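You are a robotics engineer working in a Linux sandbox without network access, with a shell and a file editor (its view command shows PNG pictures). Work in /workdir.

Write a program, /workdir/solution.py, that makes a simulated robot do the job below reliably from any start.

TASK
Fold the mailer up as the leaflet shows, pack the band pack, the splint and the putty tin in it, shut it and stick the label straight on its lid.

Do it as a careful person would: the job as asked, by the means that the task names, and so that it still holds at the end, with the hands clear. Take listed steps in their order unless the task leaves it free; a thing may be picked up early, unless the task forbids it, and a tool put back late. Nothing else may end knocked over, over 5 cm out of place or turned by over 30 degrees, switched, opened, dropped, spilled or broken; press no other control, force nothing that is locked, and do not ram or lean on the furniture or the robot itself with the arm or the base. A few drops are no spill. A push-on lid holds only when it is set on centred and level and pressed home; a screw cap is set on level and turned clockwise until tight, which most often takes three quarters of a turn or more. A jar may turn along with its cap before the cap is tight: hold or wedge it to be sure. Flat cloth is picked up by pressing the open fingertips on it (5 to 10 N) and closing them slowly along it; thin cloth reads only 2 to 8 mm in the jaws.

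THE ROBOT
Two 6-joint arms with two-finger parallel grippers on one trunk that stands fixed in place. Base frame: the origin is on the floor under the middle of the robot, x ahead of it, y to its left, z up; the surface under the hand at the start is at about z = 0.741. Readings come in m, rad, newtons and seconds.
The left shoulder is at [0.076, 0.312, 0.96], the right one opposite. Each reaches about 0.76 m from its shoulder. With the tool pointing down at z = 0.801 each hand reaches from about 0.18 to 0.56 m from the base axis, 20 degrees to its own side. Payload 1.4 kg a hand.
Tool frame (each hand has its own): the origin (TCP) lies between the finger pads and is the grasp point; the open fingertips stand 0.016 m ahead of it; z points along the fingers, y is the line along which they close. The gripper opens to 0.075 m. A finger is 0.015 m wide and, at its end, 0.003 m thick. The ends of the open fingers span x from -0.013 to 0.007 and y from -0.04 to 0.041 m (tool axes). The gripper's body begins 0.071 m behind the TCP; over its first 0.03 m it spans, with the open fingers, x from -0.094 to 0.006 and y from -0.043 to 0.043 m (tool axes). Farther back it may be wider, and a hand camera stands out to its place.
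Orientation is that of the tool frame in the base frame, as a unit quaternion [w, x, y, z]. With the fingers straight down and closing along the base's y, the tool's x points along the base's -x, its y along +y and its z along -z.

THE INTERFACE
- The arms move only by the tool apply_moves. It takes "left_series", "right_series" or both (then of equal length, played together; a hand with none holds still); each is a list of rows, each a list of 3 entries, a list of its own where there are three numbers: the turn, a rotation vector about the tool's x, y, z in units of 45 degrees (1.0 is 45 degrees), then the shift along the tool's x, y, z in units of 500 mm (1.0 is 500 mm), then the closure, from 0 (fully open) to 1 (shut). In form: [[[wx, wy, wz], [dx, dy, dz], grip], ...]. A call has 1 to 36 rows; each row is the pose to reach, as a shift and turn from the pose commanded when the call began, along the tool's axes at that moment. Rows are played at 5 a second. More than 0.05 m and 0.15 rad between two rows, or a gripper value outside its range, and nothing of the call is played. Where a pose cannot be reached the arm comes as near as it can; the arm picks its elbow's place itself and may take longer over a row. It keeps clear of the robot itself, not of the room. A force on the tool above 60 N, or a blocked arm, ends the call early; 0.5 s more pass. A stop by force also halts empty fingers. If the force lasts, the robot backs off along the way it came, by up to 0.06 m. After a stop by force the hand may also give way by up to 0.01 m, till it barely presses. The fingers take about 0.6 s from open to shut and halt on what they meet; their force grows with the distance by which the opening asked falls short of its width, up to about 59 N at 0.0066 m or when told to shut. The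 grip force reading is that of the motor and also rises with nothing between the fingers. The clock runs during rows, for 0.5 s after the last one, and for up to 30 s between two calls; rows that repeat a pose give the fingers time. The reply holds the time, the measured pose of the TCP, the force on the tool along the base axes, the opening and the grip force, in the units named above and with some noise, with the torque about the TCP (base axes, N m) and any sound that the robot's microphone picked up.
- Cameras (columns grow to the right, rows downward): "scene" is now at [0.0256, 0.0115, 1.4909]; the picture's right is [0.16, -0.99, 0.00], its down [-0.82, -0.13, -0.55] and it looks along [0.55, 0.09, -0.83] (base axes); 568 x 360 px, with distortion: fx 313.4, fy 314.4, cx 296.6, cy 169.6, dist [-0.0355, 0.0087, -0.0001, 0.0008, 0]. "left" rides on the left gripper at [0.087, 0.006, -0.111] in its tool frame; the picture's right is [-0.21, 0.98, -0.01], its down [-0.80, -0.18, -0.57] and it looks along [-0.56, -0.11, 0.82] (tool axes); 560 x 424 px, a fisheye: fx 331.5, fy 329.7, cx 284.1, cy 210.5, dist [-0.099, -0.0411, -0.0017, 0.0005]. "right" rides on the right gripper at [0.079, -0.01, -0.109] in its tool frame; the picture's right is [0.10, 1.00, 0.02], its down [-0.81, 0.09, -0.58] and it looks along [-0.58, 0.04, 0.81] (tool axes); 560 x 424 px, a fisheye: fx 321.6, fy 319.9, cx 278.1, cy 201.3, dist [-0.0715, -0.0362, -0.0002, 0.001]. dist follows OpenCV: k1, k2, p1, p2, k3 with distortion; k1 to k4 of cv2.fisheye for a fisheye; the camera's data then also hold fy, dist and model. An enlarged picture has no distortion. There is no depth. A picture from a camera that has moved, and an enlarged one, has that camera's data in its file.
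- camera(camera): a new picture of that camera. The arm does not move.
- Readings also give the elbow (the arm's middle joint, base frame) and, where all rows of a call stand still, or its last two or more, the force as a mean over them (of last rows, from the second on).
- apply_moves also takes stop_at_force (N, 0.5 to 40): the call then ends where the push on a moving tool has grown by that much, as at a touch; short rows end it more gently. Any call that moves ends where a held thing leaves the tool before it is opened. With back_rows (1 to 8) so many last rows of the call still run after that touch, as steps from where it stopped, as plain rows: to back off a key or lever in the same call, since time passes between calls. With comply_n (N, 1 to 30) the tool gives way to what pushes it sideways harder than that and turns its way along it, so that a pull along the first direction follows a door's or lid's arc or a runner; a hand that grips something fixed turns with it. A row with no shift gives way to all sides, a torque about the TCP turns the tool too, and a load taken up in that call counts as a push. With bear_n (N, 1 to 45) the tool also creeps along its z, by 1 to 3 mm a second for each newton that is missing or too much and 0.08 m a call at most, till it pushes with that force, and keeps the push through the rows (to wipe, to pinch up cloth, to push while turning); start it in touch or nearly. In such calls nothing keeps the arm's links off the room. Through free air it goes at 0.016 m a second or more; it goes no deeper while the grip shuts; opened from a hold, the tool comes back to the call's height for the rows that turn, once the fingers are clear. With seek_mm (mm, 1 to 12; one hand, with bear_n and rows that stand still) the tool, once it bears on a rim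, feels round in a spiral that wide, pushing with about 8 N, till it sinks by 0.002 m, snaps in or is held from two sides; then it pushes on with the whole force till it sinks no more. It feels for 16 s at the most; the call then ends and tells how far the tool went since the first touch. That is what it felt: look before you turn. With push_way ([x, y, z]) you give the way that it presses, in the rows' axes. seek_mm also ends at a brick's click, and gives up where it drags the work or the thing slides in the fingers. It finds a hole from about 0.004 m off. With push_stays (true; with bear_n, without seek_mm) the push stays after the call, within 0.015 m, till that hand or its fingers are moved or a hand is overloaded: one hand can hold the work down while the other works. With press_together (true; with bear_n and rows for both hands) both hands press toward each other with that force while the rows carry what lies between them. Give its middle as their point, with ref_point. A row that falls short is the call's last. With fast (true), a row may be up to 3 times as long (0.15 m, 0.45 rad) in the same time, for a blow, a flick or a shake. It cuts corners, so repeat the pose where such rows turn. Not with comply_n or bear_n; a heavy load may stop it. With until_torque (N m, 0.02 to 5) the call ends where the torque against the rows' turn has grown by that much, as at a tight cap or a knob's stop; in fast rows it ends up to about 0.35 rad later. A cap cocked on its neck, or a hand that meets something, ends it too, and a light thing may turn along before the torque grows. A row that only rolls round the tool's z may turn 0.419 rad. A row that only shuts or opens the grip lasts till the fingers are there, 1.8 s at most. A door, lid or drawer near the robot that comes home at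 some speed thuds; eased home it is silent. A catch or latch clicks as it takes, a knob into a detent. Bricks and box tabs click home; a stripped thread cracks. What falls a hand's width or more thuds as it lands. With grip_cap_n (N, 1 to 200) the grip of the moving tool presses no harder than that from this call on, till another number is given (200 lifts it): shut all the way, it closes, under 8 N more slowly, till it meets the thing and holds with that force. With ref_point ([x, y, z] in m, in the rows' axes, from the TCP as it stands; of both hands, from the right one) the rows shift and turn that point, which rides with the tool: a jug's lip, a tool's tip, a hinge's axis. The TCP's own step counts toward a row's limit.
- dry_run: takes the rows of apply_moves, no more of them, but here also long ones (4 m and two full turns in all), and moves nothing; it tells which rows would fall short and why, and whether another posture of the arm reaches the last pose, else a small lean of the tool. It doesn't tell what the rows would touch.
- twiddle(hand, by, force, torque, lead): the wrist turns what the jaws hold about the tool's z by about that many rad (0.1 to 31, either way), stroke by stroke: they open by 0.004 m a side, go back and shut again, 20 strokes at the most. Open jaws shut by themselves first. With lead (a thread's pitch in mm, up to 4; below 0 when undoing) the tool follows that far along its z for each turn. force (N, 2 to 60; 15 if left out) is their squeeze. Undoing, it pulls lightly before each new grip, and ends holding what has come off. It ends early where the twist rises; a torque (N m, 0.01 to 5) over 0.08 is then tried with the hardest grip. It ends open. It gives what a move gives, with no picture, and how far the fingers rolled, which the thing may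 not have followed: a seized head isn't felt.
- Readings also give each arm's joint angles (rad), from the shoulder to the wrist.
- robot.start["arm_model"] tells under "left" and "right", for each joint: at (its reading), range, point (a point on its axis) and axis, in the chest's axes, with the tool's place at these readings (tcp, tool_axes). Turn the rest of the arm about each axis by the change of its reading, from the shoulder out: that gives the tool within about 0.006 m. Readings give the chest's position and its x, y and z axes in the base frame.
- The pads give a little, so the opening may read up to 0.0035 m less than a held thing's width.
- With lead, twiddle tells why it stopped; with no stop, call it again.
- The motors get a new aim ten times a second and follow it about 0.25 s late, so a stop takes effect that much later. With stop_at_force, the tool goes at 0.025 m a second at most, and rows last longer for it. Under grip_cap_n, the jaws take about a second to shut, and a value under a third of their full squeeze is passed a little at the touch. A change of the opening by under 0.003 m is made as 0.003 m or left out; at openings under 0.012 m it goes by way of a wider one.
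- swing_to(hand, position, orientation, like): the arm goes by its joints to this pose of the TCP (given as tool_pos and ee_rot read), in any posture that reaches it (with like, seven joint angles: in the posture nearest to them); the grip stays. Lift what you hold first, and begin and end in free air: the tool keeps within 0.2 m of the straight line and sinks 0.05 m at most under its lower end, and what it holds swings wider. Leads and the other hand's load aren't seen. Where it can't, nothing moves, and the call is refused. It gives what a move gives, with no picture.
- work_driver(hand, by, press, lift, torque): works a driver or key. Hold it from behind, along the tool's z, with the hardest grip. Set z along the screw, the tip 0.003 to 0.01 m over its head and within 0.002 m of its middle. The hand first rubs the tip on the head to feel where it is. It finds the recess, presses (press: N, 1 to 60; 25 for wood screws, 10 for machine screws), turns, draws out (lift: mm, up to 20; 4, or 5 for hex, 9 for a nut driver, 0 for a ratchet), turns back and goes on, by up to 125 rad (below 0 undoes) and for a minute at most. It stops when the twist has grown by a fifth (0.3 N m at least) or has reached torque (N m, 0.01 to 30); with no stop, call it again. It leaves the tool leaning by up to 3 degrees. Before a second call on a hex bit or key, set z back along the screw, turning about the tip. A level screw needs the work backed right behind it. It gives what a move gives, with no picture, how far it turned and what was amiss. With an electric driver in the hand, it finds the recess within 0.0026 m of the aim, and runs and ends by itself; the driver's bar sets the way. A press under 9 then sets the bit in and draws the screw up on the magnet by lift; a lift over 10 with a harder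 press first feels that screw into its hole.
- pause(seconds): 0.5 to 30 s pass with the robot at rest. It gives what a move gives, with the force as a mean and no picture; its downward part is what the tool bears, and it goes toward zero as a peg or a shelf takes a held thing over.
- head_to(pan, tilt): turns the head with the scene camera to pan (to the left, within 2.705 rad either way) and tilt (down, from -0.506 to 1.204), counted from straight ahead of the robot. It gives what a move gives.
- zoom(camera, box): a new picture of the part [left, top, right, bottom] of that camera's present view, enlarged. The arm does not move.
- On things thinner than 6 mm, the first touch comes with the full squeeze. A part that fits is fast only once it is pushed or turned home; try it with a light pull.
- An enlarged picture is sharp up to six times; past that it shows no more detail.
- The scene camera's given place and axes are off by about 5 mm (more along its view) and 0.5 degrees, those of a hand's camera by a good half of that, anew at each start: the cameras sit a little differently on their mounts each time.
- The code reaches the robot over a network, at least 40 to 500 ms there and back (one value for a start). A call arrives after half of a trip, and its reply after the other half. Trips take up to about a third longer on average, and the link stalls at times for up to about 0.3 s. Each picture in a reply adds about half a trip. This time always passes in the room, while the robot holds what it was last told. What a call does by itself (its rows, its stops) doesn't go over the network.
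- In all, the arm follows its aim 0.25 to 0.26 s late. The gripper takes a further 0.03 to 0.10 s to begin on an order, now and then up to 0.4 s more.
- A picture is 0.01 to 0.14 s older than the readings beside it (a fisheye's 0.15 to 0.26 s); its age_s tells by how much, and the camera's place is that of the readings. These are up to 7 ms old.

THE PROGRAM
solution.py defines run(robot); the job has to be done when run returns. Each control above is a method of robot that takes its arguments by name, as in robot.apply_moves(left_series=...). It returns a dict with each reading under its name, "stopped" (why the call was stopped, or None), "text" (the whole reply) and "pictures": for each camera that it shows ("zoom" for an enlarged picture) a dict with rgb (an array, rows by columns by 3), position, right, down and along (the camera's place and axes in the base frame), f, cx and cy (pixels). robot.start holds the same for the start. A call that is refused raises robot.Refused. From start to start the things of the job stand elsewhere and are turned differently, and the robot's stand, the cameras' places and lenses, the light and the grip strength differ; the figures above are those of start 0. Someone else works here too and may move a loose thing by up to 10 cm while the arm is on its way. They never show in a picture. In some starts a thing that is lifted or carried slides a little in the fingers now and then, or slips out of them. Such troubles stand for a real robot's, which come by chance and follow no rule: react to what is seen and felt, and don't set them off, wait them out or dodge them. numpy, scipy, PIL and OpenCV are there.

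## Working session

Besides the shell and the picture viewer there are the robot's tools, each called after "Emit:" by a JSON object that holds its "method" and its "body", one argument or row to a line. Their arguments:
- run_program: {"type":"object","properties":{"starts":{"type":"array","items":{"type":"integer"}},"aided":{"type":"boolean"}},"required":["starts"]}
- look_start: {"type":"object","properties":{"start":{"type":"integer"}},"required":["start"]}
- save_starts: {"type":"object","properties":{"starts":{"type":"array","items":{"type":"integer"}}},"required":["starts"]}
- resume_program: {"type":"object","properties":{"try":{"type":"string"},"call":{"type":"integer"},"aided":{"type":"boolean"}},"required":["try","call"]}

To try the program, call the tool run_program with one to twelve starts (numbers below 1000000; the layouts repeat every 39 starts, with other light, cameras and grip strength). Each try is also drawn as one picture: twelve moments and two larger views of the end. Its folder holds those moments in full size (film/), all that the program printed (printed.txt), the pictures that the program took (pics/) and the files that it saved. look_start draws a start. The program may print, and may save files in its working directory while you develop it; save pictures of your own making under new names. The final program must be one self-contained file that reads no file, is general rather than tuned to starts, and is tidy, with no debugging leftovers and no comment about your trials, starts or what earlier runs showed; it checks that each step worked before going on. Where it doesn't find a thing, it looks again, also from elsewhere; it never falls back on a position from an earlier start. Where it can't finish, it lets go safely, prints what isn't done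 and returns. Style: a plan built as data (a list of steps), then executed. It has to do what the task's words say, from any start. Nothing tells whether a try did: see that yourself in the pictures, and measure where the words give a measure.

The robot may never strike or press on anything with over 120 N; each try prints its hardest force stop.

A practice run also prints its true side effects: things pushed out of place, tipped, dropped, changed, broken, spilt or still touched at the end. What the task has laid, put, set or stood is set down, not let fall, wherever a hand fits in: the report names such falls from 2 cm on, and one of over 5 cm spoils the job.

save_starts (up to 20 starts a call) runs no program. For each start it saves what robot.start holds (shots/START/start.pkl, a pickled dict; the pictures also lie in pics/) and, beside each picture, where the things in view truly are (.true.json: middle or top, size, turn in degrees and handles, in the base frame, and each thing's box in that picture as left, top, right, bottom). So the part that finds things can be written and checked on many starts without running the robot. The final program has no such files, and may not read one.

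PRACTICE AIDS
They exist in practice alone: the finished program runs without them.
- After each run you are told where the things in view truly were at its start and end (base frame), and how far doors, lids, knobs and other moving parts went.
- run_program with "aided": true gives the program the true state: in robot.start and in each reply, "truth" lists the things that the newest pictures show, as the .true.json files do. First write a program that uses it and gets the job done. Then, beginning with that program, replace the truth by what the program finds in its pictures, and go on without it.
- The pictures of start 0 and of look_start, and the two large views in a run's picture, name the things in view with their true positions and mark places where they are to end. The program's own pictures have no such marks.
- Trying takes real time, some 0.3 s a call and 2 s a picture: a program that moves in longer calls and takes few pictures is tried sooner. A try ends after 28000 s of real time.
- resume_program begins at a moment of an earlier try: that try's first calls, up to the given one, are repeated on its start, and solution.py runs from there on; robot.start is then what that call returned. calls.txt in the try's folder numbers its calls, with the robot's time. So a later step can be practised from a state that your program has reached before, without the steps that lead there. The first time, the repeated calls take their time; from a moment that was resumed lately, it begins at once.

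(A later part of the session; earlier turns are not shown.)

View /workdir/tmp/m.jpg

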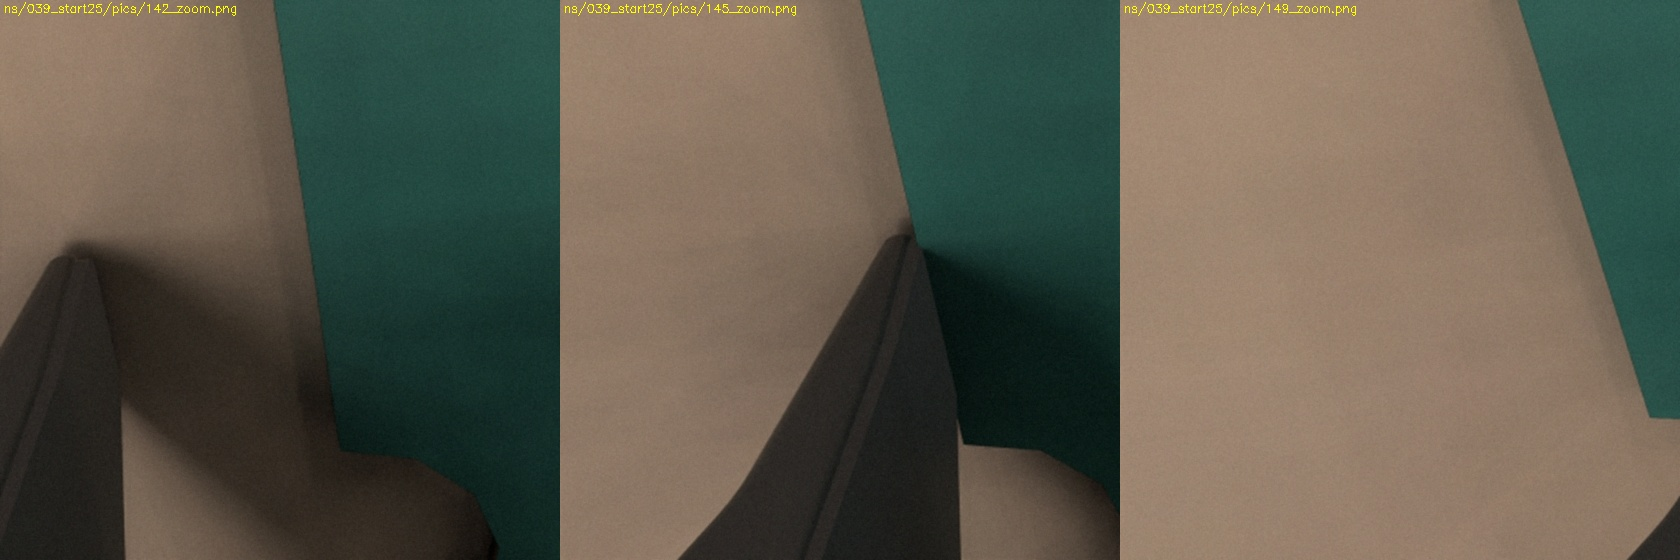

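```bash
cd /workdir && python3 - <<'EOF'
s=open('exp/e17.py').read()
a=s.index("        be=radius+9")
s=s[:a]+'''        be=radius+8
        return [stop(0,be,height=14),stop(0,be),stop(0,be,0,-down),stop(0,radius-1,7.5,-down,speed=.04),stop(0,radius-1,push,-down*.7,speed=.02),stop(11,radius,push,1,speed=.15),stop(0,radius,push,0),stop(0,be)]
    V=[(lean,tilt,yaw,push,4) for lean in (10,16) for tilt,yaw in ((0,0),(-8,25),(20,0)) for push in (4,7.5)]
    ts=mk(-10,0,18,5);P=b.plan(h,ts);b.hold('right',[(0,45),(30,45)],ts,P,force=(0,-4,-22),like=near(2,(-1,-.6,-1),30))
    for v in V:
        ts=mk(*v);shot(b);sync(b)
        try: P=b.plan(h,ts);b.travel(h,P[0],SCOOP)
        except Trouble as e: log(v,e);continue
        o=f'{v} was{TRUE_ANGLES.get("front",0):.0f}'
        for a,c in ((1,5),(5,6),(0,6),(0,6),(0,6),(0,6),(0,6)):
            if a: b.stroke(h,ts[a:c],P[a:c])
            else: rig.wait(0.7)
            e=-b.mailer[:3,:3].T@b.short_of(h,P[c-1])*1000;o+=' | %.0f %.1f F%.1f'%(*e[1:],TRUE_ANGLES.get('front',0))
            if e[1]>12: break
        log(o);b.stroke(h,ts[6:]+ts[:1],[*P[6:],P[0]])
'''
open('exp/e17.py','w').write(s)
EOF
sh f.sh e17 25
```

```text
 cpu 0.2930445671081543
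```

Emit:
{"method": "run_program", "body": {
  "starts": [25],
  "aided": true
}}

```text
start 25: the program ran to its end; ended at 109 s after 58 calls; force stops 0; side effects: kit box is still touched; picture: runs/040_start25/film.png
truly, at the start (base frame, m): mailer middle [0.447, 0.078, 0.742], turned -120.0 degrees; band pack middle [0.415, 0.291, 0.749], turned 13.0 degrees; mailer inside top [0.451, 0.076, 0.743], turned -120.0 degrees; splint middle [0.636, 0.293, 0.748], turned -41.0 degrees; putty tin middle [0.621, -0.255, 0.749], turned 63.0 degrees; label middle [0.739, -0.16, 0.815], turned -96.0 degrees; mailer left front ear middle [0.43, 0.234, 0.742], turned to -0.0 degrees (shut 90.0, open 0.0); mailer right inner wall middle [0.347, -0.099, 0.742], turned to 0.0 degrees (shut 90.0, open 0.0); mailer right wall top middle [0.364, -0.07, 0.742], turned to 0.0 degrees (shut 90.0, open 0.0)
truly, at the end (base frame, m): mailer middle [0.447, 0.078, 0.742], turned -120.0 degrees; band pack middle [0.415, 0.291, 0.749], turned 13.0 degrees; mailer inside top [0.45, 0.076, 0.743], turned -120.0 degrees; splint middle [0.636, 0.293, 0.748], turned -41.0 degrees; putty tin middle [0.621, -0.255, 0.749], turned 63.0 degrees; label middle [0.739, -0.16, 0.815], turned -96.0 degrees; mailer back wall middle [0.528, 0.032, 0.742], turned to 0.0 degrees (shut 90.0, open 0.0); mailer front wall middle [0.366, 0.124, 0.742], turned to -0.0 degrees (shut 90.0, open 0.0); mailer left front ear middle [0.43, 0.234, 0.742], turned to 0.0 degrees (shut 90.0, open 0.0); mailer right back ear middle [0.463, -0.078, 0.742], turned to 0.0 degrees (shut 90.0, open 0.0); mailer right outer wall middle [0.38, -0.039, 0.742], turned to 0.0 degrees (shut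 90.0, open 0.0); mailer lid middle [0.607, -0.013, 0.742], turned to -0.0 degrees (shut 90.0, open 0.0); mailer left back ear middle [0.59, 0.143, 0.742], turned to 0.0 degrees (shut 90.0, open 0.0); mailer left outer wall middle [0.514, 0.196, 0.742], turned to 0.0 degrees (shut 90.0, open 0.0); mailer right wall top middle [0.363, -0.069, 0.742], turned to -0.0 degrees (shut 90.0, open 0.0); mailer right front ear middle [0.304, 0.013, 0.742], turned to 0.0 degrees (shut 90.0, open 0.0)
truly, parts that move: mailer left front ear turns from 90 (shut) to 0 (open) degrees: -0 at the start, -0 to -0 on the way, 0 at the end; mailer right inner wall turns from 90 (shut) to 0 (open) degrees: 0 at the start, 0 to 0 on the way, 0 at the end; mailer right wall top turns from 90 (shut) to 0 (open) degrees: 0 at the start, 0 to 0 on the way, -0 at the end; mailer back wall turns from 90 (shut) to 0 (open) degrees: -0 at the start, -0 to -0 on the way, 0 at the end; mailer right back ear turns from 90 (shut) to 0 (open) degrees: 0 at the start, 0 to 0 on the way, 0 at the end; mailer lid turns from 90 (shut) to 0 (open) degrees: -0 at the start, -0 to -0 on the way, -0 at the end; mailer right outer wall turns from 90 (shut) to 0 (open) degrees: 0 at the start, 0 to 0 on the way, 0 at the end; mailer left back ear turns from 90 (shut) to 0 (open) degrees: 0 at the start, 0 to 0 on the way, 0 at the end
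```

```bash
cd /workdir && for d in $(ls -d runs/* | tail -1); do grep -c '>>' $d/log.txt; grep -v '>>' $d/log.txt | cut -c1-170; done
```

```text
0
[6s] held gap137 dq[2 14 8 15 16 -4] z[-5 -3 -7]: r tip[6 40 -1] F[-1 5 22] o0  M[447, 78, 742] -120 t0 | 
(10, 0, 0, 4, 4) was-0 | 1 0.1 F-0.0 | 31 18.3 F1.0
(10, 0, 0, 7.5, 4) was1 | 3 0.3 F0.2 | 41 17.8 F0.2
(10, -8, 25, 4, 4) was0 | -1 -0.9 F0.1 | 25 8.9 F1.3
(10, -8, 25, 7.5, 4) was-0 | 1 -0.6 F0.2 | 45 16.8 F0.7
(10, 20, 0, 4, 4) was0 | 1 -0.5 F-0.0 | 27 10.3 F1.3
(10, 20, 0, 7.5, 4) was0 | 3 0.7 F0.4 | 54 24.0 F0.8
(16, 0, 0, 4, 4) was1 | 23 5.6 F0.8
(16, 0, 0, 7.5, 4) was1 | 61 25.7 F0.6
(16, -8, 25, 4, 4) was1 | -2 -0.9 F0.3 | 26 12.3 F1.2
(16, -8, 25, 7.5, 4) was0 | 0 0.2 F0.7 | 48 19.9 F0.8
(16, 20, 0, 4, 4) was0 | 24 7.3 F-0.0
(16, 20, 0, 7.5, 4) was-0 | 59 26.7 F-0.0
```

```bash
cd /workdir && ls runs | tr '\n' ' '; ls old old/*; for d in runs/*start25; do echo $d; head -c 700 $d/log.txt | cut -c1-150; done | head -50
```

```text
003_start25 004_start25 005_start0 005_start12 005_start25 006_start12 007_start12 008_start12 009_start12 010_start12 011_start12 012_start12 013_start12 014_start0 014_start12 015_start12 016_start12 017_start12 018_start12 019_start12 020_start12 021_start12 022_start12 023_start12 024_start12 025_start0 025_start12 026_start12 027_start12 028_start12 029_start12 030_start12 031_start12 032_start12 033_start12 034_start12 035_start12 036_start12 037_start12 037_start25 038_start12 038_start25 039_start25 040_start25 old:
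exp
src

old/exp:
dev.py
e1.py
e2.py
e3.py
e4.py
e5.py
e6.py
e7.py
e8.py
stored.py

old/src:
blank.py
core.py
motion.py
runs/003_start25
runs/004_start25
runs/005_start25
runs/037_start25
[7s] held gap133 dq[2 14 8 16 3 -2] z[-3 -0 -8]: r tip[5 21 -1] F[-2 4 22] o0  M[447, 78, 742] -120 t0 | 
   >> [12s]  left hand out of reach, approached as far as the arm can: row 20 (row 20: the arm would meet the other arm; short by 0.021 m and 0.017 ra
runs/038_start25
[6s] held gap136 dq[3 13 10 14 15 -3] z[-5 -3 -7]: r tip[15 35 -1] F[-1 5 21] o0  M[447, 78, 742] -120 t0 | 
(12, 0, 0, 9, 4) was0 | -3 -0.9 | 3 0.2 | 4 0.7 | 3 0.3 | 15 2.7 F0 --
(12, 0, 0, 11, 4) was0 | -6 -0.9 | 7 0.2 | 9 1.4 | 8 2.0 | 68 35.2 F0 --
(12, 0, 0, 11, 6) was0 | -6 -0.7 | 4 0.4 | 7 1.9 | 6 1.3 | 69 37.1 F1 --
(12, 25, 0, 9, 4) was1 | -3 -0.9 | 3 0.1 | 4 0.9 | 3 1.1 | 71 38.1 F1 --
(12, 25, 0, 11, 4) was1 | -6 -1.3 | 84 37.2 | 92 44.4 | 70 34.5 | 72 34.5 F0 --
(12, 25, 0, 11, 6) was-0 | -3 -0.8 | 4 -0.1 | 12 2.6 | 54 22.4 | 71 33.8 F0 --
(12, 25, -18, 9, 4) the left hand has no reach at stop 0 of its stroke
(12, 25, -18, 11, 4) the left hand has no reach at stop 0 of its stroke
runs/039_start25
[6s] held gap139 dq[3 14 9 15 15 -3] z[-5 -3 -7]: r tip[5 40 -1] F[-1 5 21] o0  M[447, 78, 742] -120 t0 | 
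(-10, 0, 0, 5, 4) was0 | 1 -2 8.7 | 4 68 7.3 | 2 54 6.3 | 1 49 7.4 | 1 47 6.9 F-0 --
(-10, 0, 0, 7.5, 4) was0 | 1 -1 8.3 | 2 56 5.8 | 3 61 7.4 | 3 70 14.1 | 3 71 13.2 F-0 --
(-10, 0, 25, 5, 4) was0 | -0 -1 8.5 | -1 54 6.3 | -3 55 6.1 | -3 51 6.7 | -2 49 7.3 F-0 --
(-10, 0, 25, 7.5, 4) was0 | -1 1 8.3 | -1 51 5.9 | -1 59 7.4 | -1 68 9.9 | -2 70 10.7 F-0 --
(-10, 20, 0, 5, 4) was-0 | 0 0 8.1 | -3 55 6.2 | -3 55 6.2 | -2 50 6.1 | -2 47 6.8 F-0 --
(-10, 20, 0, 7.5, 4) was0 | -2 3 8.0 | -2 57 5.8 | -3 67 7.0 | -3 69 9.9 | -4 71 10.9 F-0 --
(-3, 0, 0, 5, 4) was-0 | 0 -2 3.8 | 7 66 10.8 | 4 47
runs/040_start25
[6s] held gap137 dq[2 14 8 15 16 -4] z[-5 -3 -7]: r tip[6 40 -1] F[-1 5 22] o0  M[447, 78, 742] -120 t0 | 
(10, 0, 0, 4, 4) was-0 | 1 0.1 F-0.0 | 31 18.3 F1.0
(10, 0, 0, 7.5, 4) was1 | 3 0.3 F0.2 | 41 17.8 F0.2
(10, -8, 25, 4, 4) was0 | -1 -0.9 F0.1 | 25 8.9 F1.3
(10, -8, 25, 7.5, 4) was-0 | 1 -0.6 F0.2 | 45 16.8 F0.7
(10, 20, 0, 4, 4) was0 | 1 -0.5 F-0.0 | 27 10.3 F1.3
(10, 20, 0, 7.5, 4) was0 | 3 0.7 F0.4 | 54 24.0 F0.8
(16, 0, 0, 4, 4) was1 | 23 5.6 F0.8
(16, 0, 0, 7.5, 4) was1 | 61 25.7 F0.6
(16, -8, 25, 4, 4) was1 | -2 -0.9 F0.3 | 26 12.3 F1.2
(16, -8, 25, 7.5, 4) was0 | 0 0.2 F0.7 | 48 19.9 F0.8
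(16, 20, 0, 4, 4) was0 | 24 7.3 F-0.0
(16, 20, 0, 7.5, 4) was-0 | 59 26.7 F-0.0head: cannot open 'runs/003_start25/log.txt' for reading: No such file or directory
head: cannot open 'runs/004_start25/log.txt' for reading: No such file or directory
head: cannot open 'runs/005_start25/log.txt' for reading: No such file or directory
```

```bash
cd /workdir && python3 - <<'EOF'
s=open('exp/e17.py').read()
a=s.index("        be=radius+8")
s=s[:a].replace("closure=SCOOP","closure=0")+'''        be=radius+6
        return [stop(0,be,height=14),stop(0,be),stop(0,be,0,-down),stop(0,radius-1,7.5,-down,speed=.03),stop(0,radius-1,push,-down*.5,speed=.02),stop(0,radius-1,push,0,speed=.02)]+[stop(a,radius-1,push,a/6,speed=.02) for a in np.arange(1,11)]+[stop(0,radius,push,0),stop(0,be)]
    V=[(lean,tilt,yaw,push,4) for lean,tilt,yaw in ((5,0,0),(5,20,0),(-2,-25,25)) for push in (4,9)]
    ts=mk(-10,0,18,5);P=b.plan(h,ts);b.hold('right',[(0,45),(30,45)],ts,P,force=(0,-4,-22),like=near(2,(-1,-.6,-1),30))
    for v in V:
        ts=mk(*v);shot(b);sync(b)
        try: P=b.plan(h,ts);b.travel(h,P[0],0)
        except Trouble as e: log(v,e);continue
        o=f'{v} was{TRUE_ANGLES.get("front",0):.0f}'
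        for a,c in [(1,5)]+[(k,k+1) for k in range(5,16)]:
            b.stroke(h,ts[a:c],P[a:c])
            e=-b.mailer[:3,:3].T@b.short_of(h,P[4])*1000;o+='|%.1f %.1f F%.1f'%(*e[1:],1.1*TRUE_ANGLES.get('front',0))
            if e[1]>12: break
        log(o);b.stroke(h,ts[16:]+ts[:1],[*P[16:],P[0]])
'''
open('exp/e17.py','w').write(s)
EOF
sh f.sh e17 25
```

```text
 cpu 0.2795884609222412
```

Emit:
{"method": "run_program", "body": {
  "starts": [25],
  "aided": true
}}

```text
start 25: the program ran to its end; ended at 81 s after 59 calls; force stops 0; side effects: kit box is still touched; picture: runs/041_start25/film.png
truly, at the start (base frame, m): mailer middle [0.447, 0.078, 0.742], turned -120.0 degrees; band pack middle [0.415, 0.291, 0.749], turned 13.0 degrees; mailer inside top [0.451, 0.076, 0.743], turned -120.0 degrees; splint middle [0.636, 0.293, 0.748], turned -41.0 degrees; putty tin middle [0.621, -0.255, 0.749], turned 63.0 degrees; label middle [0.739, -0.16, 0.815], turned -96.0 degrees; mailer left front ear middle [0.43, 0.234, 0.742], turned to -0.0 degrees (shut 90.0, open 0.0); mailer right inner wall middle [0.347, -0.099, 0.742], turned to 0.0 degrees (shut 90.0, open 0.0); mailer right wall top middle [0.364, -0.07, 0.742], turned to 0.0 degrees (shut 90.0, open 0.0)
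truly, at the end (base frame, m): mailer middle [0.45, 0.076, 0.742], turned -121.0 degrees; band pack middle [0.415, 0.291, 0.749], turned 13.0 degrees; mailer inside top [0.454, 0.074, 0.743], turned -121.0 degrees; splint middle [0.636, 0.293, 0.748], turned -41.0 degrees; putty tin middle [0.621, -0.255, 0.749], turned 63.0 degrees; label middle [0.739, -0.16, 0.815], turned -96.0 degrees; mailer back wall middle [0.53, 0.028, 0.742], turned to 0.0 degrees (shut 90.0, open 0.0); mailer front wall middle [0.371, 0.123, 0.742], turned to 1.0 degrees (shut 90.0, open 0.0); mailer left front ear middle [0.437, 0.232, 0.742], turned to -0.0 degrees (shut 90.0, open 0.0); mailer right back ear middle [0.464, -0.081, 0.742], turned to 0.0 degrees (shut 90.0, open 0.0); mailer right outer wall middle [0.381, -0.04, 0.742], turned to 0.0 degrees (shut 90.0, open 0.0); mailer left outer wall middle [0.52, 0.192, 0.742], turned to 0.0 degrees (shut 90.0, open 0.0); mailer lid middle [0.609, -0.019, 0.742], turned to -0.0 degrees (shut 90.0, open 0.0); mailer left back ear middle [0.594, 0.138, 0.742], turned to 0.0 degrees (shut 90.0, open 0.0); mailer left wall top middle [0.537, 0.222, 0.742], turned to -0.0 degrees (shut 90.0, open 0.0); mailer right wall top middle [0.363, -0.07, 0.742], turned to 0.0 degrees (shut 90.0, open 0.0)
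truly, parts that move: mailer left front ear turns from 90 (shut) to 0 (open) degrees: -0 at the start, -0 to -0 on the way, -0 at the end; mailer right inner wall turns from 90 (shut) to 0 (open) degrees: 0 at the start, 0 to 0 on the way, 0 at the end; mailer right wall top turns from 90 (shut) to 0 (open) degrees: 0 at the start, 0 to 0 on the way, 0 at the end; mailer back wall turns from 90 (shut) to 0 (open) degrees: -0 at the start, -0 to -0 on the way, 0 at the end; mailer right back ear turns from 90 (shut) to 0 (open) degrees: 0 at the start, 0 to 0 on the way, 0 at the end; mailer lid turns from 90 (shut) to 0 (open) degrees: -0 at the start, -0 to -0 on the way, -0 at the end; mailer right outer wall turns from 90 (shut) to 0 (open) degrees: 0 at the start, 0 to 0 on the way, 0 at the end; mailer left back ear turns from 90 (shut) to 0 (open) degrees: 0 at the start, 0 to 0 on the way, 0 at the end
```

```bash
cd /workdir && for d in $(ls -d runs/* | tail -1); do grep -c '>>' $d/log.txt; grep -v '>>' $d/log.txt | cut -c1-230; done
```

```text
2
[6s] held gap137 dq[2 14 8 14 16 -4] z[-5 -3 -7]: r tip[6 40 -1] F[-2 4 22] o0  M[447, 78, 742] -120 t0 | 
(5, 0, 0, 4, 4) was0|1.4 -0.4 F0.0|1.8 0.3 F0.2|2.1 1.0 F0.8|1.8 1.1 F1.2|1.6 1.9 F2.1|1.8 3.4 F3.1|1.6 4.7 F3.7|22.7 12.9 F1.0
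(5, 0, 0, 9, 4) was-0|3.5 0.1 F0.3|4.0 0.6 F0.4|3.8 0.5 F0.4|3.8 1.5 F1.1|4.0 3.0 F2.6|4.1 3.6 F3.6|4.2 4.8 F4.5|4.2 6.0 F5.7|4.3 6.1 F5.8|4.4 7.2 F7.2|4.8 8.3 F8.1|4.8 9.4 F9.1
(5, 20, 0, 4, 4) was1|1.5 -0.1 F-0.0|1.9 -0.2 F0.0|1.9 0.5 F0.7|1.9 2.1 F2.1|2.1 3.4 F3.5|2.2 5.0 F4.3|26.1 15.0 F0.9
(5, 20, 0, 9, 4) was0|3.8 -0.1 F0.0|4.2 0.4 F0.4|4.1 0.9 F0.9|4.2 1.3 F1.0|4.1 2.0 F2.0|3.9 2.8 F2.8|4.1 3.7 F3.9|4.4 4.6 F4.5|6.6 8.0 F6.7|6.5 9.0 F7.7|6.7 9.8 F8.4|6.7 10.2 F9.1
(-2, -25, 25, 4, 4) the left hand was stopped on its way
(-2, -25, 25, 9, 4) the left hand was stopped on its way
```

```bash
cd /workdir && python3 - <<'EOF'
s=open('src/fold.py').read()
a=s.index('def prising');b=s.index('def wall_push')
s=s[:a]+'''def prising(hinge, out, radius, top=36, press=22):
    """Stops that raise a flat flap: one finger stands by its crease, the other nips its edge, and the hand rocks."""
    crease, opening = np.cross(out, EZ), radius + 11
    pivot = np.array([*hinge, 3.0]) - 7 * out
    tilts = np.array([0, 10, -10, 20, -20, 30, -30] * 2)
    turns = np.array([rot(out * tilt * DEG) @ axes(-EZ, crease * (1 if k < 7 else -1)) for k, tilt in enumerate(tilts)])

    def stop(angle, down=0.0, height=0.0, closure=closure_for(opening), speed=0.1):
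        rocked = rot(crease * angle * DEG) @ turns
        found = touch(pivot + EZ * height, EZ, lambda _: (tilts / 40) ** 2, -out, rocked, closure=closure_for(opening),
                      force=-down * EZ, without=FLAPS, speed=speed, grasps=1e3 * np.arange(len(turns)))
        return replace(found, closure=closure)

    return ([stop(-2.5, height=15), stop(-2.5, speed=0.05), stop(-3.5, 5), stop(-4.5, press)]
            + [stop(angle, press, closure=1) for angle in np.linspace(0, top, 5)]
            + [stop(top, closure=0), stop(top, height=25, closure=0)])


'''+s[b:]
open('src/fold.py','w').write(s)
EOF
cat > exp/e18.py <<'EOF'
def run(robot):
    b=stored_bench(robot);rig=b.rig
    for h,hinge,out,radius,name in (('left',(-40,-61.5),-EY,63,'front'),('left',(-173.1,0),-EX,60.6,'left inner'),('left',(-92.2,195),-EX,53.5,'left wing'),('right',(173.1,0),EX,60.6,'right inner'),('right',(92.2,195),EX,53.5,'right wing')):
        ts=prising(hinge,out,radius);shot(b);sync(b)
        b.travel(OTHER[h],PARKED[OTHER[h]])
        try: P=b.plan(h,ts)
        except Trouble as e: log(name,e);continue
        show(b,P[[1,-1]]);b.travel(h,P[0],ts[0].closure)
        def rep(c):
            A=b.arms[h].at;e=b.mailer[:3,:3].T@(apply(A,TIP)-apply(P[c],TIP))*1000;y=(b.mailer[:3,:3].T@A[:3,1]);y*=np.sign(y@out)
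            return ' | %.0f %.0f r%.1f o%.1f F%.0f'%(e@out,e[2],math.asin(y[2])/DEG,b.arms[h].opening*1000,TRUE_ANGLES.get(name,0))
        o=name
        b.stroke(h,ts[1:3],P[1:3]);o+=rep(2);b.stroke(h,ts[3:4],P[3:4]);o+=rep(3);take_truth(robot.camera(camera=h))
        rig.grip(h,1,grip_cap_n=11);o+=rep(3)
        for k in (4,5,6,8): b.stroke(h,ts[k-(k==8):k+1],P[k-(k==8):k+1],0.2);o+=rep(k)
        rig.wait(3);rig.grip(h,0,grip_cap_n=200);b.stroke(h,ts[-2:],P[-2:]);log(o);log('    ',tstr(shot(b)))
EOF
sh f.sh e18 25; grep -v plan tmp/log.txt | cut -c1-80
```

```text
   plan z+0+2-9 x+0-9-2; z-5+2-7 x-1-9-1;
   plan z+0+2-9 x+0+9+2; z+5+2-7 x-1+9+1;
 cpu 0.10541939735412598
front the left hand has no reach at stop 8 of its stroke
left inner | -5 -19 r-4.8 o71.6 F0 | -21 -75 r-8.6 o71.6 F0 | -21 -75 r-8.6 o0.0
     M[447, 78, 742] -120 t0 | 
left wing the left hand has no reach at stop 0 of its stroke
right inner | 14 -15 r-0.9 o71.6 F0 | 64 -45 r7.0 o71.6 F0 | 64 -45 r7.0 o0.0 F0
     M[447, 78, 742] -120 t0 | 
right wing the right hand has no reach at stop 6 of its stroke
```

```bash
cd /workdir && sed -i 's/ts=prising(hinge,out,radius);/ts=prising(hinge,out,radius,26 if name=="front" else 36);/' exp/e18.py && sh f.sh e18 25 && sh f.sh e18 12;  grep -v plan tmp/log.txt | cut -c1-80 | grep hand
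```

```text
   plan z+0+0-9 x-9+0+0; z+0-4-8 x-9+0+0;
   plan z+0+2-9 x+0-9-2; z-5+2-7 x-1-9-1;
   plan z+0+2-9 x+0+9+2; z+5+2-7 x-1+9+1;
 cpu 0.12682723999023438
   plan z+0+0-9 x-9+0+0; z+0-4-8 x-9+0+0;
   plan z+0+0-9 x+0-9+0; z-5+0-7 x+0-9+0;
   plan z+0+3-8 x+0-8-3; z+5+3-7 x+2-8-2;
 cpu 0.12558460235595703
left wing the left hand has no reach at stop 8 of its stroke
right wing the right hand has no reach at stop 0 of its stroke
```

Emit:
{"method": "run_program", "body": {
  "starts": [25],
  "aided": true
}}

```text
start 25: the program ran to its end; ended at 89 s after 49 calls; force stops 0; side effects: none; picture: runs/042_start25/film.png
truly, at the start (base frame, m): mailer middle [0.447, 0.078, 0.742], turned -120.0 degrees; band pack middle [0.415, 0.291, 0.749], turned 13.0 degrees; mailer inside top [0.451, 0.076, 0.743], turned -120.0 degrees; splint middle [0.636, 0.293, 0.748], turned -41.0 degrees; putty tin middle [0.621, -0.255, 0.749], turned 63.0 degrees; label middle [0.739, -0.16, 0.815], turned -96.0 degrees; mailer left front ear middle [0.43, 0.234, 0.742], turned to -0.0 degrees (shut 90.0, open 0.0); mailer right inner wall middle [0.347, -0.099, 0.742], turned to 0.0 degrees (shut 90.0, open 0.0); mailer right wall top middle [0.364, -0.07, 0.742], turned to 0.0 degrees (shut 90.0, open 0.0)
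truly, at the end (base frame, m): mailer middle [0.439, 0.064, 0.742], turned -118.0 degrees; band pack middle [0.415, 0.292, 0.749], turned 13.0 degrees; mailer inside top [0.443, 0.062, 0.743], turned -118.0 degrees; splint middle [0.636, 0.293, 0.748], turned -41.0 degrees; putty tin middle [0.621, -0.255, 0.749], turned 63.0 degrees; label middle [0.739, -0.16, 0.815], turned -96.0 degrees; mailer right inner wall middle [0.342, -0.116, 0.742], turned to 0.0 degrees (shut 90.0, open 0.0); mailer right wall top middle [0.359, -0.086, 0.742], turned to -0.0 degrees (shut 90.0, open 0.0); mailer right outer wall middle [0.375, -0.055, 0.742], turned to -0.0 degrees (shut 90.0, open 0.0); mailer right back ear middle [0.46, -0.092, 0.742], turned to 0.0 degrees (shut 90.0, open 0.0); mailer right front ear middle [0.298, -0.005, 0.742], turned to 0.0 degrees (shut 90.0, open 0.0); mailer right lid wing middle [0.548, -0.126, 0.742], turned to 0.0 degrees (shut 90.0, open 0.0); mailer back wall middle [0.521, 0.02, 0.742], turned to -0.0 degrees (shut 90.0, open 0.0); mailer front wall middle [0.358, 0.108, 0.742], turned to 0.0 degrees (shut 90.0, open 0.0); mailer lid middle [0.602, -0.024, 0.742], turned to 0.0 degrees (shut 90.0, open 0.0); mailer left outer wall middle [0.503, 0.183, 0.742], turned to 0.0 degrees (shut 90.0, open 0.0)
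truly, parts that move: mailer left front ear turns from 90 (shut) to 0 (open) degrees: -0 at the start, -0 to 0.1 on the way, 0.1 at the end; mailer right inner wall turns from 90 (shut) to 0 (open) degrees: 0 at the start, 0 to 0.3 on the way, 0 at the end; mailer right wall top turns from 90 (shut) to 0 (open) degrees: 0 at the start, -0.3 to 0 on the way, -0 at the end; mailer front wall turns from 90 (shut) to 0 (open) degrees: 0 at the start, 0 to 0 on the way, 0 at the end; mailer left outer wall turns from 90 (shut) to 0 (open) degrees: 0 at the start, 0 to 0 on the way, 0 at the end; mailer left wall top turns from 90 (shut) to 0 (open) degrees: 0 at the start, -0.3 to 0 on the way, -0 at the end; mailer right front ear turns from 90 (shut) to 0 (open) degrees: -0 at the start, -0 to -0 on the way, 0 at the end; mailer left inner wall turns from 90 (shut) to 0 (open) degrees: 0 at the start, 0 to 0.3 on the way, 0 at the end
```

```bash
cd /workdir && W=260 sh l.sh 3 0.7 | grep -v plan
```

```text
front | 2 1 r-2.8 o75.0 F0 | 7 0 r-2.7 o74.6 F0 | 13 -0 r-1.9 o50.2 F0 | 6 -1 r0.7 o36.6 F0 | -1 -5 r6.3 o17.7 F0 | -9 -10 r10.9 o0.0 F0 | -7 -19 r24.0 o0.0 F0
     M[448, 78, 742] -120 t0 | 
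left inner | -1 4 r-3.2 o71.7 F-0 | -2 2 r-3.3 o71.2 F-0 | 9 2 r-3.3 o42.2 F0 | 7 0 r0.5 o40.1 F0 | -3 -6 r8.0 o17.2 F0 | -7 -13 r15.7 o0.0 F0 | -7 -24 r31.6 o0.0 F0
     M[439, 62, 742] -118 t0 | 
left wing the left hand has no reach at stop 0 of its stroke
right inner | 3 -1 r-2.3 o71.7 F0 | 8 -3 r-1.2 o71.4 F0 | 16 -2 r-1.6 o48.3 F0 | 7 -4 r1.6 o28.7 F0 | -0 -8 r8.6 o13.8 F0 | -4 -15 r16.2 o0.0 F0 | 0 -26 r34.5 o0.0 F0
     M[439, 64, 742] -118 t0 | 
right wing the right hand has no reach at stop 6 of its stroke
```

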